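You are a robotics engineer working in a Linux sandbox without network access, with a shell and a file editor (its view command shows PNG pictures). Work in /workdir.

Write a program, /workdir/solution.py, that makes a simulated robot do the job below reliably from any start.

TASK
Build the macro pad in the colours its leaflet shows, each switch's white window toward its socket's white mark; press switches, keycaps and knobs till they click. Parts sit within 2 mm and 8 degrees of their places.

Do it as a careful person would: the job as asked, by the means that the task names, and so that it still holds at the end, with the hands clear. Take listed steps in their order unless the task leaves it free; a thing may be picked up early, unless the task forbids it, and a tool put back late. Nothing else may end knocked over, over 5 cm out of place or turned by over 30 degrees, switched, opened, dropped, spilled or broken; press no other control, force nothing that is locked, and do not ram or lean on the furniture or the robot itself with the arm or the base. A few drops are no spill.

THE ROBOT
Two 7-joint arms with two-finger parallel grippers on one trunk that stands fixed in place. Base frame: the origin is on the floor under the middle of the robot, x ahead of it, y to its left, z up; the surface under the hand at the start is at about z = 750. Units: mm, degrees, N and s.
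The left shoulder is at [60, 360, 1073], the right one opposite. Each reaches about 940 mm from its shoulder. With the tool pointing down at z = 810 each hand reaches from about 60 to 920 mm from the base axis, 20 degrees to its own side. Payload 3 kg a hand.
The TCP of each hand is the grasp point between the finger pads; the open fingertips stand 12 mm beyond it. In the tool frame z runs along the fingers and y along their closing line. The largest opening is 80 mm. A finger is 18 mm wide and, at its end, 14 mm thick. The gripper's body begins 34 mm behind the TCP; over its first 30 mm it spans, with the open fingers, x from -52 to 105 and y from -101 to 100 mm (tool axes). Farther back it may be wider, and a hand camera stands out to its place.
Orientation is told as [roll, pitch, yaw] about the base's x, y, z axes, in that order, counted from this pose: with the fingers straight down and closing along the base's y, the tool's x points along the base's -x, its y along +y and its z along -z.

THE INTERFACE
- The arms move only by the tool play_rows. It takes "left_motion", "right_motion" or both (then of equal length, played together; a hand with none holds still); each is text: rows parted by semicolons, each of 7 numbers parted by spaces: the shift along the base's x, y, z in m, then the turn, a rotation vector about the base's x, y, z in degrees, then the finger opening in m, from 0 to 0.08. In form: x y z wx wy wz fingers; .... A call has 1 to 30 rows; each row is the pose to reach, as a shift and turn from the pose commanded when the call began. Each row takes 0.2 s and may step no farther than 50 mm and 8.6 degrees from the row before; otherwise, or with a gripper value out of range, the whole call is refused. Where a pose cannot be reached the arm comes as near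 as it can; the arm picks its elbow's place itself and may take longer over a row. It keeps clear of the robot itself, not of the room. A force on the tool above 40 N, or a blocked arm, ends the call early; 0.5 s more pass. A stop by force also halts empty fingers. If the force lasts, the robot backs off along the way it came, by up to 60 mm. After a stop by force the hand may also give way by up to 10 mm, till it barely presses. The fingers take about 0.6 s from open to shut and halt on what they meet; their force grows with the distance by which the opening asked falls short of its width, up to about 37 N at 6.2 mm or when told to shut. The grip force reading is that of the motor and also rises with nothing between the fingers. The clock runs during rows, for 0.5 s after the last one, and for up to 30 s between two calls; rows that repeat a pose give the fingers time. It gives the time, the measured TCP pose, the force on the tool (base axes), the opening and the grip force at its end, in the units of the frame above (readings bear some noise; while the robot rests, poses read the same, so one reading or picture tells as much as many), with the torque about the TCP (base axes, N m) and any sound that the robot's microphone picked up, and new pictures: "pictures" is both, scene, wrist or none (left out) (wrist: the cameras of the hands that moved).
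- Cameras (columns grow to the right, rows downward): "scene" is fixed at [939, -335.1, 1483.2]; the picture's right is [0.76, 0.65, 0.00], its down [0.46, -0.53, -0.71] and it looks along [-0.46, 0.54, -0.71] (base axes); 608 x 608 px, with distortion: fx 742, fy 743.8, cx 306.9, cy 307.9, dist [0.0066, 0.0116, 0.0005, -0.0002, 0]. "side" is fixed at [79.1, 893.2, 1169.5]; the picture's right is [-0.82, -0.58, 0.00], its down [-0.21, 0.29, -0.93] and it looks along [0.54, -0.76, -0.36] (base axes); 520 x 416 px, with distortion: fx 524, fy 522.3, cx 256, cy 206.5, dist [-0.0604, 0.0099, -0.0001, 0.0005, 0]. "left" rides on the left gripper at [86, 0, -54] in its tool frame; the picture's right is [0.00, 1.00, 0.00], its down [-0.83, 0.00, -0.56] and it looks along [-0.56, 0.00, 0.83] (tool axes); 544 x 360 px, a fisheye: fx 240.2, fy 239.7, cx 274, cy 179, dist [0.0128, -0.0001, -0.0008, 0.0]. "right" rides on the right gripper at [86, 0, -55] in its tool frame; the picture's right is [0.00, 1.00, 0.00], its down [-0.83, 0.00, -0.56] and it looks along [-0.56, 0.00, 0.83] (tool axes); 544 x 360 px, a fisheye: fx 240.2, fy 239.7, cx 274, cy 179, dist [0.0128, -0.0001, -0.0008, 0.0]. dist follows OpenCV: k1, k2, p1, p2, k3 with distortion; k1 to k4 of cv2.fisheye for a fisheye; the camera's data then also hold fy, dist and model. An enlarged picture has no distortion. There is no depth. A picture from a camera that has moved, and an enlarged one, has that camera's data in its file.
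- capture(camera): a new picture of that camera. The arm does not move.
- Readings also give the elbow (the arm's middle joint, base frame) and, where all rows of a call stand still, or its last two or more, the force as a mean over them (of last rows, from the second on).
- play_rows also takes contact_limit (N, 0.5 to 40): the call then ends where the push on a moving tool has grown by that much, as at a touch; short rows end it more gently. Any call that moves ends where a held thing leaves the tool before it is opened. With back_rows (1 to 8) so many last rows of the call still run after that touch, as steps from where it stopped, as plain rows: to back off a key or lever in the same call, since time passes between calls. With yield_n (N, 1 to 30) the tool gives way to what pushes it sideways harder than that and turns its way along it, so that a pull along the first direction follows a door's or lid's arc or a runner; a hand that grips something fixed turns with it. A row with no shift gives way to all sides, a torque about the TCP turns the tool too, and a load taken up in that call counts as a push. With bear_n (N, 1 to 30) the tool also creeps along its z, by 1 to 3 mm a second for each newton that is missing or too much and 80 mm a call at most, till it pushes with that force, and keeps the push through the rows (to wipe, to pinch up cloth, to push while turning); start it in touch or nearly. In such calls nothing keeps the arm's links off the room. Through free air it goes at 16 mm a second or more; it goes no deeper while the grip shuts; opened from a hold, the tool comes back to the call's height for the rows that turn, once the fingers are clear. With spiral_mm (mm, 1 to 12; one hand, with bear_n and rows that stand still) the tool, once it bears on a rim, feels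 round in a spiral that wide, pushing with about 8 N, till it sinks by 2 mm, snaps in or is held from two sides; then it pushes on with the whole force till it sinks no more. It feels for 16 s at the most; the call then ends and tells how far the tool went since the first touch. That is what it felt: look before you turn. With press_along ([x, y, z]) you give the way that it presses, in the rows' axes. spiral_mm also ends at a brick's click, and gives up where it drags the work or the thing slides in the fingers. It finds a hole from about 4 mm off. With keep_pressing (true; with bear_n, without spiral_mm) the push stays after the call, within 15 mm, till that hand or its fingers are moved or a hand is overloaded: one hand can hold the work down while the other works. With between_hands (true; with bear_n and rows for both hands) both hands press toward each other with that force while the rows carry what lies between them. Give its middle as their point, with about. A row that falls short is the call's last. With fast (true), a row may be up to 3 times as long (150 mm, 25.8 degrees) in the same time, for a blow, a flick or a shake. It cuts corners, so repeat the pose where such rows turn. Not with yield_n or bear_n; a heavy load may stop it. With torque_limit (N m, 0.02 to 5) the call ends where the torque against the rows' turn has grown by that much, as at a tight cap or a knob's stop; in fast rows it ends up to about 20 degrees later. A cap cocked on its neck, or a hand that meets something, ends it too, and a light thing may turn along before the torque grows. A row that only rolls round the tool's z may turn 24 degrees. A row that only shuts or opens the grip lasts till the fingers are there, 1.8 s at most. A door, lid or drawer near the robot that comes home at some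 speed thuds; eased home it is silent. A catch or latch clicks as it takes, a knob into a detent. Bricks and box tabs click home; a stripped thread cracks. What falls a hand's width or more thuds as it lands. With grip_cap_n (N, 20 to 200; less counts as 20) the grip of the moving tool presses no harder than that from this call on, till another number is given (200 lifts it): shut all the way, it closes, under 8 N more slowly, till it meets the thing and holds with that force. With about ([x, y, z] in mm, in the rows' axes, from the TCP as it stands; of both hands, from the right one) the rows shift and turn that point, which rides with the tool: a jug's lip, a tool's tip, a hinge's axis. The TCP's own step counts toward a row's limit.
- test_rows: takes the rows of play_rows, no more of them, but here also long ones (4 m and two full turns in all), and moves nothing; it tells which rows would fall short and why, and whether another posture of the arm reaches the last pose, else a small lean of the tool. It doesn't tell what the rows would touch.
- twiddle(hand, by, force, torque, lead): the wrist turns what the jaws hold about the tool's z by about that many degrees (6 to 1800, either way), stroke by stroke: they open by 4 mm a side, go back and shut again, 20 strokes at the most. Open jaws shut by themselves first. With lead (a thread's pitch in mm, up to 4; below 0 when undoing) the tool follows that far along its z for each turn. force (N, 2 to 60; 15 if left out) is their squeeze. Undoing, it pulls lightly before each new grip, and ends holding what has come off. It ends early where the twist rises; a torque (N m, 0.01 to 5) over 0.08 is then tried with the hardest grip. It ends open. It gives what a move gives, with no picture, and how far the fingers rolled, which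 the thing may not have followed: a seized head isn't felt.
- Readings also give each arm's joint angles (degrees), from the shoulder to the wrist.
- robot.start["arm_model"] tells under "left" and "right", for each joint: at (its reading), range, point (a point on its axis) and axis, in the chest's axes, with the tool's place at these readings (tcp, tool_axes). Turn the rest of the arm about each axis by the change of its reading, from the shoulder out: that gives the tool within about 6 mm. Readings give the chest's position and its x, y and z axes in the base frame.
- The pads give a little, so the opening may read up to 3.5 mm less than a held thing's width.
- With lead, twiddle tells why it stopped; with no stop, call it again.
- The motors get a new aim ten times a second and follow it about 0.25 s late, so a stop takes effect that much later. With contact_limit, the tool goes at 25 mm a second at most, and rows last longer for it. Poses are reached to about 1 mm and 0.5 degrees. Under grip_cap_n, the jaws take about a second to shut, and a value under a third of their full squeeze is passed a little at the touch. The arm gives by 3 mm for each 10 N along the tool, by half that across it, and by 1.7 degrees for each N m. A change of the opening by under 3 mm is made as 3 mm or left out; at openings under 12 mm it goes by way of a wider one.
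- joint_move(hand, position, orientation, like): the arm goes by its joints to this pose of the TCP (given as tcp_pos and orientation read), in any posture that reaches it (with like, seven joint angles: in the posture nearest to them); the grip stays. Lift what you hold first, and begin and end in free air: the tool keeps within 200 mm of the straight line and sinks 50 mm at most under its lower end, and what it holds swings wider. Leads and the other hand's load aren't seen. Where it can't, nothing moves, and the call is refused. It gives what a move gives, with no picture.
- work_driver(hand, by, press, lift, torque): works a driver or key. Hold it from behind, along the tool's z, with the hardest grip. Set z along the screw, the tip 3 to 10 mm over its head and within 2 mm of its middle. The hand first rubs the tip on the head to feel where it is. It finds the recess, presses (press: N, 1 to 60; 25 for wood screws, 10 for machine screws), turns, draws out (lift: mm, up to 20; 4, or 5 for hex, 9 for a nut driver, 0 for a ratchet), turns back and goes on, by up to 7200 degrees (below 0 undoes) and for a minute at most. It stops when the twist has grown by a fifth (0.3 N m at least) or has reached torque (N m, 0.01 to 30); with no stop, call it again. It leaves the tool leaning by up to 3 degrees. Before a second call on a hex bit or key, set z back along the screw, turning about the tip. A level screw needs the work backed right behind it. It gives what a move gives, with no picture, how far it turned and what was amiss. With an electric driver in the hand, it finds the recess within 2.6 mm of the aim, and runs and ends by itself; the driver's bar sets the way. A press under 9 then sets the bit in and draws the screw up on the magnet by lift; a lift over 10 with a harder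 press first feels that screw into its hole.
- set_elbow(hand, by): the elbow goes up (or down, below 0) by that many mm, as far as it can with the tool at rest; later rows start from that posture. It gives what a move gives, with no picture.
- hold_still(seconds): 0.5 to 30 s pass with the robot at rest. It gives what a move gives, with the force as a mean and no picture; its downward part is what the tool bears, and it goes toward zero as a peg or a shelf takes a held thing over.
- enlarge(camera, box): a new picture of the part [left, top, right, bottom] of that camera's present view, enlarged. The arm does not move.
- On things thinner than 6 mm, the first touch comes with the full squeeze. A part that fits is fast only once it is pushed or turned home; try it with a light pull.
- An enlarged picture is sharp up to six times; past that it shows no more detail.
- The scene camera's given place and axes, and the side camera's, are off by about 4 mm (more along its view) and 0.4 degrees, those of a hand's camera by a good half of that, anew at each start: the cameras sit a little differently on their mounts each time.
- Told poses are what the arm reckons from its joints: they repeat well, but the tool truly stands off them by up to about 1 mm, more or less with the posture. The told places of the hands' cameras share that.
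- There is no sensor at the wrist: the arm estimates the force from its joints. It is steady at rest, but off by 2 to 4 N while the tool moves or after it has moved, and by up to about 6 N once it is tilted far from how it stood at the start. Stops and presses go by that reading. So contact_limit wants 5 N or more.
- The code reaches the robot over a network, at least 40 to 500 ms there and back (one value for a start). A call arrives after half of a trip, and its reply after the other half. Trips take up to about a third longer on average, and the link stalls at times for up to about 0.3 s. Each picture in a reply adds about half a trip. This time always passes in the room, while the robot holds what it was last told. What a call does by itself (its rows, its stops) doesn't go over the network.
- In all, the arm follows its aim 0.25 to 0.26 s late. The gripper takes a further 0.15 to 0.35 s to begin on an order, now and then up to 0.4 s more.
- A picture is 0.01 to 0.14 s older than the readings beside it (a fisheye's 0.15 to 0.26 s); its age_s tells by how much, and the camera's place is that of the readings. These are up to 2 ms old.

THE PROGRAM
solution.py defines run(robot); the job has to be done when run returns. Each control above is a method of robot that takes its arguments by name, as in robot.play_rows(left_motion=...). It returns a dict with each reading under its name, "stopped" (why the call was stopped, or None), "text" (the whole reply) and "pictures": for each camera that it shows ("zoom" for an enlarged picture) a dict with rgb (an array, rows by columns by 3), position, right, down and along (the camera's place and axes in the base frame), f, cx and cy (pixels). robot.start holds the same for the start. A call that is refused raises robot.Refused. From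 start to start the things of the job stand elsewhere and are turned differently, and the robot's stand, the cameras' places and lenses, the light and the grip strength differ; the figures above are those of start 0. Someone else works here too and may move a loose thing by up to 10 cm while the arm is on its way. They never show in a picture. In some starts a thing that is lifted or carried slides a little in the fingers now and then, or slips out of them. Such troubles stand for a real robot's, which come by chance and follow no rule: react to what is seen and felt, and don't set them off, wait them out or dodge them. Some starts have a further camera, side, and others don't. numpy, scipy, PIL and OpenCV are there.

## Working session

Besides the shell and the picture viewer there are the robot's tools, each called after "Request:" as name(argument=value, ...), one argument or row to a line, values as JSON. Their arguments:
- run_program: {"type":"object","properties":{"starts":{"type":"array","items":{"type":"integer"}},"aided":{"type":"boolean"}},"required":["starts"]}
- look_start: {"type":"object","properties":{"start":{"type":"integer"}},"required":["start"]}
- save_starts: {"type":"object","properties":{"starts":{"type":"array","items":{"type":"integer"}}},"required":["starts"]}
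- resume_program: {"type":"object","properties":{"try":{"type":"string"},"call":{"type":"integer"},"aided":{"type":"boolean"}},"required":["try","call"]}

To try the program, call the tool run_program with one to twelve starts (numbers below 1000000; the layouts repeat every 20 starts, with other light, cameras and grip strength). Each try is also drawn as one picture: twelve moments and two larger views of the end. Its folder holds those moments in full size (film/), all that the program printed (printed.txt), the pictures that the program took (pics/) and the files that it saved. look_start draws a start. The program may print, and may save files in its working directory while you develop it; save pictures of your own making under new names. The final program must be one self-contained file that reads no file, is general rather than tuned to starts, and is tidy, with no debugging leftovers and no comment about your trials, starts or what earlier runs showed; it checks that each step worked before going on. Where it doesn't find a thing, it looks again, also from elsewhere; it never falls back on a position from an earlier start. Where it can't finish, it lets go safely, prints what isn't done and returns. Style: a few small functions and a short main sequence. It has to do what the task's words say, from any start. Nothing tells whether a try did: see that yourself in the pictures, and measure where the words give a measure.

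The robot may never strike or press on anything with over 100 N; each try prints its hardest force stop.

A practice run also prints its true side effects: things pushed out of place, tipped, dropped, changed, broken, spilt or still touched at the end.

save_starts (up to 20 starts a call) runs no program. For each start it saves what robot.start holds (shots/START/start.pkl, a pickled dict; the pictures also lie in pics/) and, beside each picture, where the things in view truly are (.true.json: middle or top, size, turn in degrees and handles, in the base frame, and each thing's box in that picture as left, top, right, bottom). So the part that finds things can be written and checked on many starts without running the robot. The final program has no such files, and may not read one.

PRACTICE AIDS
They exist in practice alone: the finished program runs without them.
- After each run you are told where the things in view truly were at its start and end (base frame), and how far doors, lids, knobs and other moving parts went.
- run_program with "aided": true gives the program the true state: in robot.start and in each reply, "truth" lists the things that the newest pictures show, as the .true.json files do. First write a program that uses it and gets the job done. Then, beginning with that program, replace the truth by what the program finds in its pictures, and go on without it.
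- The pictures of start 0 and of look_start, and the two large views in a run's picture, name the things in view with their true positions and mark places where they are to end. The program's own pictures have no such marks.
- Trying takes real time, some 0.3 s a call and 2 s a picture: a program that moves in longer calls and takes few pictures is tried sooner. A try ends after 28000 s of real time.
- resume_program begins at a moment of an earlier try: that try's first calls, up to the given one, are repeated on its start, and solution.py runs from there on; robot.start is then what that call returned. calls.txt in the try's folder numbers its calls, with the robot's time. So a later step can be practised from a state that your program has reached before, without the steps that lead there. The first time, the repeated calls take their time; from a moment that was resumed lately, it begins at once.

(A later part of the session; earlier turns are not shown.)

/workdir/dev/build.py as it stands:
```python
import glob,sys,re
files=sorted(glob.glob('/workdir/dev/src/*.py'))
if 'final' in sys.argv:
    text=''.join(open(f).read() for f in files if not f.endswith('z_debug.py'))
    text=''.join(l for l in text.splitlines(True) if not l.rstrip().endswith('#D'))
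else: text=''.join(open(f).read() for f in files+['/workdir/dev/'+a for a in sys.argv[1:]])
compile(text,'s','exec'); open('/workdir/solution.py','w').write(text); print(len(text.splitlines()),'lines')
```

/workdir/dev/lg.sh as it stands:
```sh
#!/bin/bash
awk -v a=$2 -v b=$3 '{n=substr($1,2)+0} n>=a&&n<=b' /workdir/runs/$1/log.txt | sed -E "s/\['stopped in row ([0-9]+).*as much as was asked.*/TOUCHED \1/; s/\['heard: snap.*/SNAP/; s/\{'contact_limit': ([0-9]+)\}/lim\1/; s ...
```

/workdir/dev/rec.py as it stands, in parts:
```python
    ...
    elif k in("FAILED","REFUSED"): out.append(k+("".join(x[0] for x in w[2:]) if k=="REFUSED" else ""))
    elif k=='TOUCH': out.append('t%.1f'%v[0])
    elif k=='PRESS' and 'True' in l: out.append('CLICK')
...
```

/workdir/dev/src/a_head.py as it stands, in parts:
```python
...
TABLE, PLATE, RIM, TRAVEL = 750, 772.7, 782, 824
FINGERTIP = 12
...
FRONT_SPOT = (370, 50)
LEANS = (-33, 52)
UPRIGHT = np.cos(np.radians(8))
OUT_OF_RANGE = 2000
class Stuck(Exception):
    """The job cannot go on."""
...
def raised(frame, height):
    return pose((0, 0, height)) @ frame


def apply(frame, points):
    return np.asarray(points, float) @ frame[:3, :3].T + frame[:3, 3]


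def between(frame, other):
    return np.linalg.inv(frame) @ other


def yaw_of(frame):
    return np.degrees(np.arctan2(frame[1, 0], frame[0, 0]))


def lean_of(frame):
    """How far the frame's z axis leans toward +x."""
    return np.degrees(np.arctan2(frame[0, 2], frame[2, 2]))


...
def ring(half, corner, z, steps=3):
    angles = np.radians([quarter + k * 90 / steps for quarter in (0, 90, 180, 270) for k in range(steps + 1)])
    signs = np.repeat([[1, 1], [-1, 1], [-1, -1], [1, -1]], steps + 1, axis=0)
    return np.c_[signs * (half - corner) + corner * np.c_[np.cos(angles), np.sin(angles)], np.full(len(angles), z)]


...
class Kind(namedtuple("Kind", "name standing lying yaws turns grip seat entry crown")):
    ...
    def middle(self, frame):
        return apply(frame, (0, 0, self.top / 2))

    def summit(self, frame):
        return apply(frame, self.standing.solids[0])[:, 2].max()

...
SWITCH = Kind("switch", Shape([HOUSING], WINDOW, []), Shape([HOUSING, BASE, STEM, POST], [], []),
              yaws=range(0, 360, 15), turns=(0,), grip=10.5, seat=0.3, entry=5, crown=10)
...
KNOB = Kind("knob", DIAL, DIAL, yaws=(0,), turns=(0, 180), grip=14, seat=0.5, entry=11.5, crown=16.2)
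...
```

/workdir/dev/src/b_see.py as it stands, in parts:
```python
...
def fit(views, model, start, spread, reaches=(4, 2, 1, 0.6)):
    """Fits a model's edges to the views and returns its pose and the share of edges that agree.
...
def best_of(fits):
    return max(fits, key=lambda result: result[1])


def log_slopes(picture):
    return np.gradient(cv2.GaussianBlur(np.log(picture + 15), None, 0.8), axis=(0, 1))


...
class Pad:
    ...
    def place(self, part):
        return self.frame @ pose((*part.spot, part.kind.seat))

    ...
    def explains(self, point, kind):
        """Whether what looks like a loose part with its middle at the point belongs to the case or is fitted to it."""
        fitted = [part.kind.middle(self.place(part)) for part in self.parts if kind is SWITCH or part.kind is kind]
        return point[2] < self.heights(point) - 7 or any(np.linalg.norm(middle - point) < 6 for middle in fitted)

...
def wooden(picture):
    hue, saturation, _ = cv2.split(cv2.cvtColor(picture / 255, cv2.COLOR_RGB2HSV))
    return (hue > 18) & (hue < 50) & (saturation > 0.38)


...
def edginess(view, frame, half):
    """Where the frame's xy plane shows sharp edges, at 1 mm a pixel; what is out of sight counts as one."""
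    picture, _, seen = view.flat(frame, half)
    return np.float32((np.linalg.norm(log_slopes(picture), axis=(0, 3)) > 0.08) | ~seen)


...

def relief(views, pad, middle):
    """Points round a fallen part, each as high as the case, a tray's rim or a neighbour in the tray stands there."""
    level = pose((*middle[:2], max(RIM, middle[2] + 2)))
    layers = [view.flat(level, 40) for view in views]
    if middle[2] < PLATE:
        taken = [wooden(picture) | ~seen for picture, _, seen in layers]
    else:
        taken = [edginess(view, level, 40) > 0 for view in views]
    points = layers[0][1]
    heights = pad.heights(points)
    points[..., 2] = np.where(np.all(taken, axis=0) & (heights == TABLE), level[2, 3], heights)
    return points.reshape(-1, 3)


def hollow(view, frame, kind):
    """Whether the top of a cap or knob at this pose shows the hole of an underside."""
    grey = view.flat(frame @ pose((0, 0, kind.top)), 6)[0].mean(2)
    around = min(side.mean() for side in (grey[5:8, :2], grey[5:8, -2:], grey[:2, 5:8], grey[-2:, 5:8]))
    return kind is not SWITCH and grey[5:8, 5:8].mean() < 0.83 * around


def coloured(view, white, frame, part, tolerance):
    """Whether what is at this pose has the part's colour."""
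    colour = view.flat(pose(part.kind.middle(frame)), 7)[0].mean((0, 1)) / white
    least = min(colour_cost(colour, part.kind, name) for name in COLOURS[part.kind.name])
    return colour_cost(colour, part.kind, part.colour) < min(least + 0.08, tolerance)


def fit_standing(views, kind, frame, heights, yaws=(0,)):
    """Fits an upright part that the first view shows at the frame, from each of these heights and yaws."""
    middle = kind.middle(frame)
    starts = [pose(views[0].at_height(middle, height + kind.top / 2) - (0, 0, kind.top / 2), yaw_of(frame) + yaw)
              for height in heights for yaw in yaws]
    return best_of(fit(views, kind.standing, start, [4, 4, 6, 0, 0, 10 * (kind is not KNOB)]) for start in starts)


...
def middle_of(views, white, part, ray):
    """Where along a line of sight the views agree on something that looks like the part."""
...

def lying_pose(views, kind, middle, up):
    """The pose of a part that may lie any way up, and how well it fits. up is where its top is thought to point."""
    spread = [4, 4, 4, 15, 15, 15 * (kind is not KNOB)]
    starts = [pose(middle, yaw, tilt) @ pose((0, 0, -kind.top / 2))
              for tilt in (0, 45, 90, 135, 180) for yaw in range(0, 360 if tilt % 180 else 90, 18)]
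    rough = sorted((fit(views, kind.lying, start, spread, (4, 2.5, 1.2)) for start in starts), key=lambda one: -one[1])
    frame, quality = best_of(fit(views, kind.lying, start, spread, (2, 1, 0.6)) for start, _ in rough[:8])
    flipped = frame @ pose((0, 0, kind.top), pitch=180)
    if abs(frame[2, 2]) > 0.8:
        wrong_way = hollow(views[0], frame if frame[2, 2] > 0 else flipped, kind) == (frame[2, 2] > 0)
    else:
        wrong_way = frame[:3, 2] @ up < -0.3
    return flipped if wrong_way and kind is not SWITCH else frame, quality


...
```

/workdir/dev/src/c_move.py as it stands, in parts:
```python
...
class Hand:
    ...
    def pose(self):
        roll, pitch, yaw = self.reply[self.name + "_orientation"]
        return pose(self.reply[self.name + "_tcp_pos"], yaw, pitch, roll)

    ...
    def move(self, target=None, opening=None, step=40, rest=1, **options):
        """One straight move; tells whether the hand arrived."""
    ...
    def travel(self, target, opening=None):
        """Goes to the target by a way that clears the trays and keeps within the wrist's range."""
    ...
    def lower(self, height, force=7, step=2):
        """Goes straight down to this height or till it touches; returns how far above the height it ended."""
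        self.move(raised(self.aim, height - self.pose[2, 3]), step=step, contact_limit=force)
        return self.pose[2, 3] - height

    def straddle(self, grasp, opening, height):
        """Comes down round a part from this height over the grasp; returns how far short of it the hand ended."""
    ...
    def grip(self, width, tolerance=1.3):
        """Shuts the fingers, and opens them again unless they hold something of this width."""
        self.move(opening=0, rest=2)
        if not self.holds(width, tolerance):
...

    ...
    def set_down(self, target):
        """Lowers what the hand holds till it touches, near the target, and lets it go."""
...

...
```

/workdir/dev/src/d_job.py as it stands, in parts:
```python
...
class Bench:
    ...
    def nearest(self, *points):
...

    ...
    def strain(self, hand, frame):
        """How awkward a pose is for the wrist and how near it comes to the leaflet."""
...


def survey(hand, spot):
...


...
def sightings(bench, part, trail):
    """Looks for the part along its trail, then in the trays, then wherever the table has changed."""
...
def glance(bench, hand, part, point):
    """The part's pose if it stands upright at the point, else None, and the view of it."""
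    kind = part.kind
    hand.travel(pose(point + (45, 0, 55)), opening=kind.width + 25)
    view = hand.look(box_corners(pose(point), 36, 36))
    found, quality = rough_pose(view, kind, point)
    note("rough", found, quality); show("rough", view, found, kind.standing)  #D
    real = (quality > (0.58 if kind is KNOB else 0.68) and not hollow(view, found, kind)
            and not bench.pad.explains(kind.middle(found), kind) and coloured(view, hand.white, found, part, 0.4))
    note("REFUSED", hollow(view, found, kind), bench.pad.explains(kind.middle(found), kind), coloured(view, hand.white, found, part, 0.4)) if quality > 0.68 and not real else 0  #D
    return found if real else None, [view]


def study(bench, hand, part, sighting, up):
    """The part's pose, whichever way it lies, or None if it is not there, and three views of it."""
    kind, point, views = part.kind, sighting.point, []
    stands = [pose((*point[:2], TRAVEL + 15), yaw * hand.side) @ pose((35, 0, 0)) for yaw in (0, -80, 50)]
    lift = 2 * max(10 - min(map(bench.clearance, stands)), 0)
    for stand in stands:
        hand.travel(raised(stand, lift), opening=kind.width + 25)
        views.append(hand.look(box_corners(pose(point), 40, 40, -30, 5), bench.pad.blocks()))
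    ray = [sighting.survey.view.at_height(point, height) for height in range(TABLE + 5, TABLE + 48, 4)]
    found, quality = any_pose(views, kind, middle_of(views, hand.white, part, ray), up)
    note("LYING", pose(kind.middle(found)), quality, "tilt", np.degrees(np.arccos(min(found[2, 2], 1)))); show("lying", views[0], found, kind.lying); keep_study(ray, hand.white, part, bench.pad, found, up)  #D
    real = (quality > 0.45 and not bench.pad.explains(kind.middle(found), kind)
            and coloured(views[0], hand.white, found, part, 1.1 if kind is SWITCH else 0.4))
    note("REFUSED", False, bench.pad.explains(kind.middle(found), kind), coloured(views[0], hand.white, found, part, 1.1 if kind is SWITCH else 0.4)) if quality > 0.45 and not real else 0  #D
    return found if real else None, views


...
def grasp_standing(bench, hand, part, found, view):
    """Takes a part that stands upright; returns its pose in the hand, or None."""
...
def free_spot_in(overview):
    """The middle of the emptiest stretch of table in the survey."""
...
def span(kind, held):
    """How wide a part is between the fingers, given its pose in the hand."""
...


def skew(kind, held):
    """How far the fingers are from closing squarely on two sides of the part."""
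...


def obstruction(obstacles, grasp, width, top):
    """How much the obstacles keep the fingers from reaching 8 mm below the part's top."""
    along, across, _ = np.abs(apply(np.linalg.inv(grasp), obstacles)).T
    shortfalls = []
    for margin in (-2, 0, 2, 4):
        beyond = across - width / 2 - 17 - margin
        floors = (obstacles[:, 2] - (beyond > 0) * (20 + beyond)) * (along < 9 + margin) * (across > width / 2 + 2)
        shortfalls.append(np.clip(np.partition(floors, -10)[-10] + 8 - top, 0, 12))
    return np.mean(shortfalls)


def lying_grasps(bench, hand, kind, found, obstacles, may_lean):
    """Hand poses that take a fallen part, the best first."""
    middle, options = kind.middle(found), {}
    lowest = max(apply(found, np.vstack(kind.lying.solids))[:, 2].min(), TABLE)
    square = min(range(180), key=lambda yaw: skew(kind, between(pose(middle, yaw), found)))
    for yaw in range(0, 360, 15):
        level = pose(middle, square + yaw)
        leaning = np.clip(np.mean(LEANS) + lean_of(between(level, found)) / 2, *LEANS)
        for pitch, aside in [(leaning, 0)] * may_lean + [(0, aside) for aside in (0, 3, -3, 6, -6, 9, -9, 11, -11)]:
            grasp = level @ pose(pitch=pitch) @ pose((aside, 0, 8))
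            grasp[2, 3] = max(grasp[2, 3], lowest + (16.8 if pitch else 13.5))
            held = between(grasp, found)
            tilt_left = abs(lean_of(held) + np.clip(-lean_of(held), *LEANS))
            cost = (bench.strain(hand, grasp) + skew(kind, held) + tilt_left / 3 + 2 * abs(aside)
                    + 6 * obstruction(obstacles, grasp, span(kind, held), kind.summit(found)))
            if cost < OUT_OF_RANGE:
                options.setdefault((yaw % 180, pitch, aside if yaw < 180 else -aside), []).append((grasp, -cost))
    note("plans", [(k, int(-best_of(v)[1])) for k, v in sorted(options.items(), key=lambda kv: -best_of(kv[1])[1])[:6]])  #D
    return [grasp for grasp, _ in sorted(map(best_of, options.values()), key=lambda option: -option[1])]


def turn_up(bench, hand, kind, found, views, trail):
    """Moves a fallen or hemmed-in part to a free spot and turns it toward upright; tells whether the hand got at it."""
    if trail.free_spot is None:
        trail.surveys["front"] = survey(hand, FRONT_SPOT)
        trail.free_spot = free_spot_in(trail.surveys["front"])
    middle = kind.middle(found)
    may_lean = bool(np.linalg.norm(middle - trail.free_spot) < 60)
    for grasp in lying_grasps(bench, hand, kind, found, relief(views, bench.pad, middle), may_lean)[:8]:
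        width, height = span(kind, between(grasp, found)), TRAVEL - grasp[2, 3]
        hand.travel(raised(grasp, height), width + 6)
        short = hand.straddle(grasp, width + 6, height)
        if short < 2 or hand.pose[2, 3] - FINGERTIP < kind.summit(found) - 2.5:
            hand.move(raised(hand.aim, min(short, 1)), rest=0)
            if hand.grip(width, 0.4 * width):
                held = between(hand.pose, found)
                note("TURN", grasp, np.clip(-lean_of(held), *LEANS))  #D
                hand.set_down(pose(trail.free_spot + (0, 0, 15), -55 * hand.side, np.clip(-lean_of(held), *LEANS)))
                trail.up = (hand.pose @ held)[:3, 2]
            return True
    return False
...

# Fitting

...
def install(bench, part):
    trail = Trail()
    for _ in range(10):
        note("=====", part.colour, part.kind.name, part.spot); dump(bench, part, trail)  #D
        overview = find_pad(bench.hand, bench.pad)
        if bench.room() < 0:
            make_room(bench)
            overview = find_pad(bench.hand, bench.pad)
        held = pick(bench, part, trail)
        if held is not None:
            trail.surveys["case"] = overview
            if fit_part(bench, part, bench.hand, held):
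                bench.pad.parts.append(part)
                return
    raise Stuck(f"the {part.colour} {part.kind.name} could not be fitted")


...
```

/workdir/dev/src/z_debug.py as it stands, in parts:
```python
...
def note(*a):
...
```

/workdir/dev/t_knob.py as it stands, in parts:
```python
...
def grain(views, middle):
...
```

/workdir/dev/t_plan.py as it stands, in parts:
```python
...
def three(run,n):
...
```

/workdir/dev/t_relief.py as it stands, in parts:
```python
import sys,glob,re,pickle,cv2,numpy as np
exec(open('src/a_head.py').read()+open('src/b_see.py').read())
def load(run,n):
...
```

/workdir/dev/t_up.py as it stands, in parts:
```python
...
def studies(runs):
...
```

View /workdir/dev/m.png

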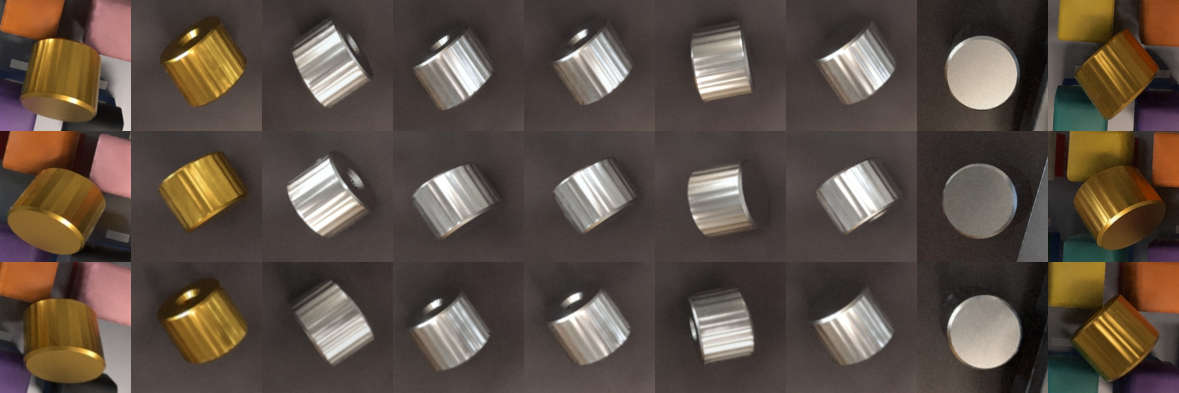

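```bash
cd /workdir/dev && python - <<'EOF'
def sub(path, old, new, count=1):
    s=open(path).read(); assert old in s, (path, old[:60]); open(path,'w').write(s.replace(old,new,count))
def between_marks(path, a, b, new):
    s=open(path).read(); i=s.index(a); j=s.index(b,i) if b else len(s); open(path,'w').write(s[:i]+new+s[j:])
A,B,C,D='src/a_head.py','src/b_see.py','src/c_move.py','src/d_job.py'
sub(B,'def fit_standing(','''def shows_top(view, white, frame, part):
    return coloured(view, white, frame, part, 0.4) and not hollow(view, frame, part.kind)


def fit_standing(''')
between_marks(B,'def lying_pose(',None,'''def grain(views, point):
    """The yaw of the stripes round the point, such as the flutes of a knob on its side; None if there are none."""
    patch = pose(point) @ np.diag([0.3, 0.3, 1, 1])
    slopes = np.array([down + 1j * right for down, right in (log_slopes(view.flat(patch, 12)[0]) for view in views)])
    coherence = (slopes ** 2).mean() / ((abs(slopes) ** 2).mean() + 0.012 ** 2)
    return np.angle(coherence, deg=True) / 2 + 90 if abs(coherence) > 0.4 else None


def lying_pose(views, kind, middle):
    """The pose of a part that may lie any way up, and how well it fits."""
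    spread = [4, 4, 4, 15, 15, 15 * (kind is not KNOB)]
    guesses = [pose(middle, yaw, tilt)
               for tilt in (0, 45, 90, 135, 180) for yaw in range(0, 360 if tilt % 180 else 90, 18)]
    axis = grain(views, middle) if kind is KNOB else None
    if axis is not None:
        spread = [4, 4, 4, 2, 10, 0]
        guesses = [pose(middle - (0, 0, depth), axis + turn, tilt) @ pose((0, aside, 0))
                   for depth in (3, 7) for turn in (0, 180) for tilt in (60, 90, 120) for aside in (-3, 0, 3)]
    rough = sorted((fit(views, kind.lying, guess @ pose((0, 0, -kind.top / 2)), spread, (4, 2.5, 1.2))
                    for guess in guesses), key=lambda result: -result[1])
    return best_of(fit(views, kind.lying, start, spread, (2, 1, 0.6)) for start, _ in rough[:8])


def any_pose(views, white, part, ray, up):
    """The pose of a part that stands or lies on a line of sight, and how well it fits; up is a hint of its top's way."""
    kind = part.kind
    lying, quality = lying_pose(views, kind, middle_of(views, white, part, ray))
    level = pose(kind.middle(lying) - (0, 0, kind.top / 2), yaw_of(lying))
    level = fit_standing(views, kind, level, [level[2, 3]], kind.yaws)[0]
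    standing, agreement = fit(views, kind.standing, level, [4, 4, 4, 10, 10, 10 * (kind is not KNOB)], (2, 1.5, 1, 0.6))
    flat = abs(lying[2, 2]) > 0.86
    if shows_top(views[0], white, standing, part) and (agreement > 0.56 or flat and agreement > quality - 0.1):
        return standing, agreement
    flipped = lying @ pose((0, 0, kind.top), pitch=180)
    if flat:
        wrong_way = shows_top(views[0], white, lying if lying[2, 2] > 0 else flipped, part) != (lying[2, 2] > 0)
    else:
        wrong_way = kind is not SWITCH and lying[:3, 2] @ up < -0.3
    return flipped if wrong_way else lying, quality
''')
sub(D,"any_pose(views, kind, middle_of(views, hand.white, part, ray), up)","any_pose(views, hand.white, part, ray, up)")
between_marks(D,"    real = (quality > (0.58 if kind is KNOB else 0.68)","    note(\"REFUSED\"","""    real = (quality > (0.58 if kind is KNOB else 0.68) and shows_top(view, hand.white, found, part)
            and not bench.pad.explains(kind.middle(found), kind))
""")
EOF
python build.py; cat > t_any.py <<'EOF'
from t_up import *
R=[]
for run,n,Y,part,q,t in studies(sys.argv[2:]):
    if q<.45 or part.kind.name not in sys.argv[1] or (run=='028_start3' and n>900) or (run=='028_start7' and 700<n<2826): continue
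    V=three(run,n); f,q2=any_pose(V,Y['white'],part,Y['ray'],np.zeros(3)); tilt=int(np.degrees(np.arccos(min(f[2,2],1))))
    if part.kind is KNOB: print(run[9:],n,'q%.2f tilt %d top-yaw %d'%(q2,tilt,np.degrees(np.arctan2(f[1,2],f[0,2]))%360),KNOB.middle(f).round())
    elif t: R.append((part.kind.name,int(t.get('tilt') or 0),tilt,int(100*q2),'%s:%d'%(run[9:],n)))
print(len(R),[r for r in sorted(R) if abs(r[1]-r[2])>7])
EOF
python t_any.py knob 027 028 | grep -v "tilt [0-3] " & python t_any.py switch,keycap 028; wait
```

```text
1176 lines
11 598 q0.54 tilt 75 top-yaw 345 [495. 243. 788.]
11 625 q0.58 tilt 92 top-yaw 32 [371.  44. 762.]
11 702 q0.70 tilt 179 top-yaw 63 [604. 177. 758.]
11 729 q0.60 tilt 170 top-yaw 358 [382.  32. 757.]
11 760 q0.62 tilt 174 top-yaw 332 [414.  -2. 757.]
11 787 q0.60 tilt 177 top-yaw 340 [360.  66. 758.]
11 812 q0.56 tilt 90 top-yaw 305 [371.  43. 763.]
11 840 q0.47 tilt 84 top-yaw 33 [369.  53. 760.]
11 867 q0.50 tilt 86 top-yaw 213 [370.  47. 760.]
11 895 q0.61 tilt 87 top-yaw 100 [376.  56. 760.]
11 922 q0.52 tilt 90 top-yaw 213 [371.  49. 761.]
9 683 q0.91 tilt 70 top-yaw 42 [534.  59. 792.]
0 []
77 [('keycap', 24, 16, 74, '204:642'), ('keycap', 144, 38, 64, '204:701'), ('keycap', 180, 166, 64, '204:730'), ('switch', 38, 28, 62, '8:195'), ('switch', 133, 35, 59, '3:209'), ('switch', 146, 34, 65, '3:140')]
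```

```bash
cd /workdir/dev && python - <<'EOF'
def sub(path, old, new, count=1):
    s=open(path).read(); assert old in s, (path, old[:60]); open(path,'w').write(s.replace(old,new,count))
def between_marks(path, a, b, new):
    s=open(path).read(); i=s.index(a); j=s.index(b,i) if b else len(s); open(path,'w').write(s[:i]+new+s[j:])
A,B,C,D='src/a_head.py','src/b_see.py','src/c_move.py','src/d_job.py'
between_marks(B,'def relief(','def hollow(','''def relief(views, pad, middle):
    """Points round a fallen part, each as high as the case, a tray's rim or a neighbour in the tray stands there."""
    level = pose((*middle[:2], max(RIM, middle[2] + 2)))
    layers = [view.flat(level, 40) for view in views]
    points = layers[0][1]
    if middle[2] < PLATE:
        taken = [wooden(picture) | ~seen for picture, _, seen in layers]
    else:
        taken = [edginess(view, level, 40) > 0 for view in views] + [np.linalg.norm(points - middle, axis=2) > 13]
    heights = pad.heights(points)
    points[..., 2] = np.where(np.all(taken, axis=0) & (heights == TABLE), level[2, 3], heights)
    return points.reshape(-1, 3)


''')
sub(D,"real = (quality > 0.45 and","real = (quality > 0.42 and")
between_marks(D,'def lying_grasps(','# Fitting','''def lying_grasps(bench, hand, kind, found, obstacles, may_lean):
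    """Hand poses that take a fallen part, the best first."""
    middle, options = kind.middle(found), {}
    lowest = max(apply(found, np.vstack(kind.lying.solids))[:, 2].min(), TABLE)
    square = min(range(180), key=lambda yaw: skew(kind, between(pose(middle, yaw), found)))
    for yaw in range(0, 360, 15):
        level = pose(middle, square + yaw)
        leaning = np.clip(np.mean(LEANS) + lean_of(between(level, found)) / 2, *LEANS)
        asides = (0, 3, -3, 6, -6) + (9, -9, 11, -11) * (yaw % 90 == 0 and kind is not KNOB)
        for pitch, aside in [(leaning, 0)] * may_lean + [(0, aside) for aside in asides]:
            grasp = level @ pose(pitch=pitch) @ pose((aside, 0, 8))
            grasp[2, 3] = max(grasp[2, 3], lowest + (16.8 if pitch else 13.5))
            held, toward_trays = between(grasp, found), grasp[0, 2] > 0.35
            cost = (bench.strain(hand, grasp) + skew(kind, held) + 2 * abs(aside) + 40 * toward_trays
                    + abs(lean_of(held) + righting(held)) / 3
                    + 6 * obstruction(obstacles, grasp, span(kind, held), kind.summit(found)))
            if cost < OUT_OF_RANGE:
                options.setdefault((yaw % 180, pitch, aside if yaw < 180 else -aside), []).append((grasp, -cost))
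    note("plans", [(*map(int, k), int(-best_of(v)[1])) for k, v in sorted(options.items(), key=lambda kv: -best_of(kv[1])[1])[:6]])  #D
    return [grasp for grasp, _ in sorted(map(best_of, options.values()), key=lambda option: -option[1])]


def drag_free(bench, hand, kind, found, obstacles):
    """Sets the shut fingertips on a part that the open fingers cannot get round, and draws it toward the open."""
    walls = obstacles[obstacles[:, 2] > kind.summit(found) - 3, :2]
    top, ways = np.array([*kind.middle(found)[:2], kind.summit(found) + FINGERTIP]), ring(1, 1, 0, 4)

    def cramp(frame, points, wanted):
        rooms = np.linalg.norm(apply(frame, points)[:, None, :2] - walls, axis=2).min(1, initial=wanted)
        return bench.strain(hand, frame) + 20 * (wanted - rooms).sum()

    way = min(ways, key=lambda way: cramp(pose(top + 24 * way), np.outer((0, -6, -12, -18), way), 25))
    tips = min((pose(top + 5 * shift, yaw) for shift in ways for yaw in range(0, 360, 30)),
               key=lambda tips: cramp(tips, [(0, 6, 0), (0, -6, 0)], 13))
    note("DRAG", tips, way, bench.strain(hand, tips))  #D
    if bench.strain(hand, tips) < OUT_OF_RANGE:
        hand.travel(raised(tips, TRAVEL - top[2]), opening=0)
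        if hand.lower(top[2] - 5, step=3) < 9:
            hand.move(pose(24 * way - (0, 0, 1.5)) @ hand.aim, step=3, contact_limit=12)


def turn_up(bench, hand, kind, found, views, trail):
    """Moves a fallen or hemmed-in part to a free spot and turns it toward upright, or at least drags it free."""
    if trail.free_spot is None:
        trail.surveys["front"] = survey(hand, FRONT_SPOT)
        trail.free_spot = free_spot_in(trail.surveys["front"])
    obstacles = relief(views, bench.pad, kind.middle(found))
    may_lean = bool(np.linalg.norm(kind.middle(found) - trail.free_spot) < 80)
    for grasp in lying_grasps(bench, hand, kind, found, obstacles, may_lean)[:4]:
        width, height = span(kind, between(grasp, found)), TRAVEL - grasp[2, 3]
        hand.travel(raised(grasp, height), width + 6)
        short = hand.straddle(grasp, width + 6, height)
        if short < 2 or hand.pose[2, 3] - FINGERTIP < kind.summit(found) - 2.5:
            hand.move(raised(hand.aim, min(short, 1)), rest=0)
            if hand.grip(width, 0.4 * width):
                held = between(hand.pose, found)
                note("TURN", grasp, righting(held))  #D
                hand.set_down(pose(trail.free_spot + (0, 0, 15), -55 * hand.side, righting(held)))
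                trail.up = (hand.pose @ held)[:3, 2]
            return
    drag_free(bench, hand, kind, found, obstacles)


def pick(bench, part, trail):
    """Takes the part and returns its pose in the hand, or only works it toward upright and returns None."""
    for sighting in sightings(bench, part, trail):
        hand = bench.nearest(sighting.point, bench.pad.place(part)[:3, 3])
        found, views = (glance(bench, hand, part, sighting.point) if sighting.in_tray
                        else study(bench, hand, part, sighting, trail.up))
        if found is not None and sighting.in_tray:
            trail.surveys["tray"], bench.last_spot[part.kind.name] = sighting.survey, sighting.point[:2] - (20, 0)
        if found is not None and found[2, 2] > UPRIGHT:
            held = grasp_standing(bench, hand, part, found, views[0])
            if held is not None:
                return held
            found, views = study(bench, hand, part, sighting, trail.up)
        if found is not None:
            turn_up(bench, hand, part.kind, found, views, trail)
            return None
    raise Stuck(f"the {part.colour} {part.kind.name} is not to be found")


''')
sub(D,'def obstruction(','''def righting(held):
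    """The lean of the hand that brings the part nearest to upright."""
    return np.clip(-lean_of(held), *LEANS)


def obstruction(''')
sub(D,"    for _ in range(10):\n        note(\"=====\"","    for _ in range(14):\n        note(\"=====\"")
EOF
sed -i "s/    elif k=='TOUCH'/    elif k=='DRAG': out.append('DRAG(%.1f,%.1f)'%(v[6],v[7]))\n    elif k=='TOUCH'/" rec.py
python resume.py 028_start7 520 1
```

```text
1260 lines
resume at call 517 ('keycap', 'pink', (21, 18))
```

Request:
resume_program(
  try="028_start7",
  call=517,
  aided=true,
)

```text
start 7: the program ran to its end; ended at 1352 s after 169 calls; force stops 0; side effects: none; picture: runs/029_start7/film.png
truly, at the start (base frame, mm): macro pad case middle [507.0, 134.0, 767.0], turned -37.0 degrees; red key switch middle [571.0, 430.0, 788.0], turned -90.0 degrees; white keycap middle [519.0, -86.0, 779.0], turned -90.0 degrees; red key switch middle [519.0, 380.0, 788.0], turned -90.0 degrees; yellow keycap middle [571.0, -135.0, 779.0], turned -90.0 degrees; red key switch middle [571.0, 330.0, 788.0], turned -90.0 degrees; orange keycap middle [519.0, -184.0, 779.0], turned -90.0 degrees; red key switch middle [519.0, 280.0, 788.0], turned -90.0 degrees; pink keycap middle [571.0, -37.0, 779.0], turned -90.0 degrees; blue key switch middle [519.0, 430.0, 788.0], turned -90.0 degrees; green keycap middle [571.0, -184.0, 779.0], turned -90.0 degrees; blue key switch middle [571.0, 380.0, 788.0], turned -90.0 degrees; teal keycap middle [519.0, -37.0, 779.0], turned -90.0 degrees; blue key switch middle [519.0, 330.0, 788.0], turned -90.0 degrees; purple keycap middle [571.0, -86.0, 779.0], turned -90.0 degrees; blue key switch middle [571.0, 280.0, 788.0], turned -90.0 degrees
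truly, at the end (base frame, mm): macro pad case middle [509.0, 135.0, 767.0], turned -37.0 degrees; red key switch middle [536.0, 137.0, 774.0], turned -37.0 degrees; white keycap middle [472.0, 186.0, 784.0], turned -127.0 degrees; red key switch middle [472.0, 186.0, 774.0], turned -37.0 degrees; yellow keycap middle [493.0, 170.0, 784.0], turned -37.0 degrees; red key switch middle [493.0, 170.0, 774.0], turned -37.0 degrees; orange keycap middle [515.0, 153.0, 784.0], turned -37.0 degrees; red key switch middle [515.0, 153.0, 774.0], turned -37.0 degrees; pink keycap middle [536.0, 137.0, 784.0], turned 143.0 degrees; blue key switch middle [450.0, 157.0, 774.0], turned -37.0 degrees; green keycap middle [571.0, -185.0, 779.0], turned -90.0 degrees; blue key switch middle [471.0, 141.0, 774.0], turned -37.0 degrees; teal keycap middle [519.0, -38.0, 779.0], turned -90.0 degrees; blue key switch middle [493.0, 125.0, 774.0], turned -37.0 degrees; purple keycap middle [571.0, -87.0, 779.0], turned -90.0 degrees; blue key switch middle [514.0, 108.0, 774.0], turned -37.0 degrees
done pink keycap
```

```bash
cd /workdir/dev && python rec.py 029_start7 0 99999 260; ./lg.sh 029_start7 0 999 150 | grep -A7 DRAG | head -10; python resume.py 028_start3 650 1
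```

```text
#0 = pinkke sn65/41 #14 L78(605,9,755)t177 Tt180 B29.4 B29.2 B29.3 B29.1 DRAG(0.4,0.9) 
#43 = pinkke sn66/39 #60 L72(613,29,755)t177 Tt180 TURN p0>-33 
#72 = pinkke sn74/69 #89 L93(343,45,757)t178 Tt180 TURN p52>-33 
#100 = pinkke sn56/55 #117 L75(346,41,759)t92 Tt92 TURN p52>-33 
#127 = pinkke sn79/73 #144 L90(343,43,754)t1 Tt0 f83 t1.6 CLICK
#39 DRAG [607.71 14.44 772.59|r0.0 p0.0 y0.0] [0.38 0.92 0.  ] 7.72
#40. l [599.1 10.9 824.1|r-0.1 p0.1 y-13.0] err [-1.5  0.4  0.1] gap 27.4 F [0.5, -0.5, 0.3]  
#41. l [606.6 15.1 824.5|r0.2 p0.0 y-0.1] err [-1.11  0.66  0.5 ] gap 0.0 F [1.1, -1.4, 0.2]  
#42. l [606.8 15.0 772.3|r0.1 p0.0 y-0.2] err [-0.91  0.56  5.21] gap 0.0 F [0.3, 1.1, 2.6] lim7 TOUCHED 19
#43. l [616.0 36.3 772.3|r0.0 p0.0 y-0.1] err [ 0.02 -0.87  1.5 ] gap 0.0 F [-0.1, -2.0, 5.6] lim12 
#43 ===== pink keycap (21, 18)
#44. l [616.0 37.1 823.5|r0.1 p0.0 y-0.1] err [ 0.02 -0.07 -0.5 ] gap 0.0 F [1.3, -0.6, 0.2]  
#45. l [508.2 135.5 1029.6|r0.2 p19.8 y0.3] err [-0.29 -0.22 -0.4 ] gap 0.0 F [1.8, -0.3, -0.9]  
1260 lines
resume at call 649 ('keycap', 'pink', (21, 18))
```

```bash
cd /workdir/dev && ls && wc -l src/*.py && cat build.py
```

```text
CAL.pkl
M.py
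ba.py
base.py
build.py
cal_0_left.pkl
cal_0_right.pkl
cal_4_left.pkl
cal_4_right.pkl
cols.pkl
core.py
data.py
drops.pkl
epi.py
layouts.py
lg.sh
m.png
m2.png
mont.py
pic.py
rec.py
resume.py
scenes0.png
scenes1.png
shapes.py
solution_v41_final.py
src
src_v2_backup
src_v3_backup
src_v4_backup
src_v5a_backup
stats.py
survey.py
survey.txt
t_any.py
t_blob.py
t_cal.py
t_clear.py
t_col.py
t_col2.py
t_f1.py
t_f2.py
t_f3.py
t_f4.py
t_f5.py
t_f6.py
t_fallen.py
t_find.py
t_knob.py
t_leaf.py
t_lock.py
t_mid.py
t_mont_drop.py
t_out.py
t_pair.py
t_pl2.py
t_plan.py
t_relief.py
t_shape.py
t_show.py
t_twist.py
t_up.py
t_up2.py
tools.py
track.py
up.pkl
vv.py
vw.py
x_deaf.py
x_drag.py
x_drop.py
x_lose.py
x_press.py
x_resume.py
x_servo.py
x_spiral.py
  178 src/a_head.py
  368 src/b_see.py
  130 src/c_move.py
  465 src/d_job.py
   61 src/z_debug.py
 1202 total
import glob,sys,re
files=sorted(glob.glob('/workdir/dev/src/*.py'))
if 'final' in sys.argv:
    text=''.join(open(f).read() for f in files if not f.endswith('z_debug.py'))
    text=''.join(l for l in text.splitlines(True) if not l.rstrip().endswith('#D'))
else: text=''.join(open(f).read() for f in files+['/workdir/dev/'+a for a in sys.argv[1:]])
compile(text,'s','exec'); open('/workdir/solution.py','w').write(text); print(len(text.splitlines()),'lines')
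```

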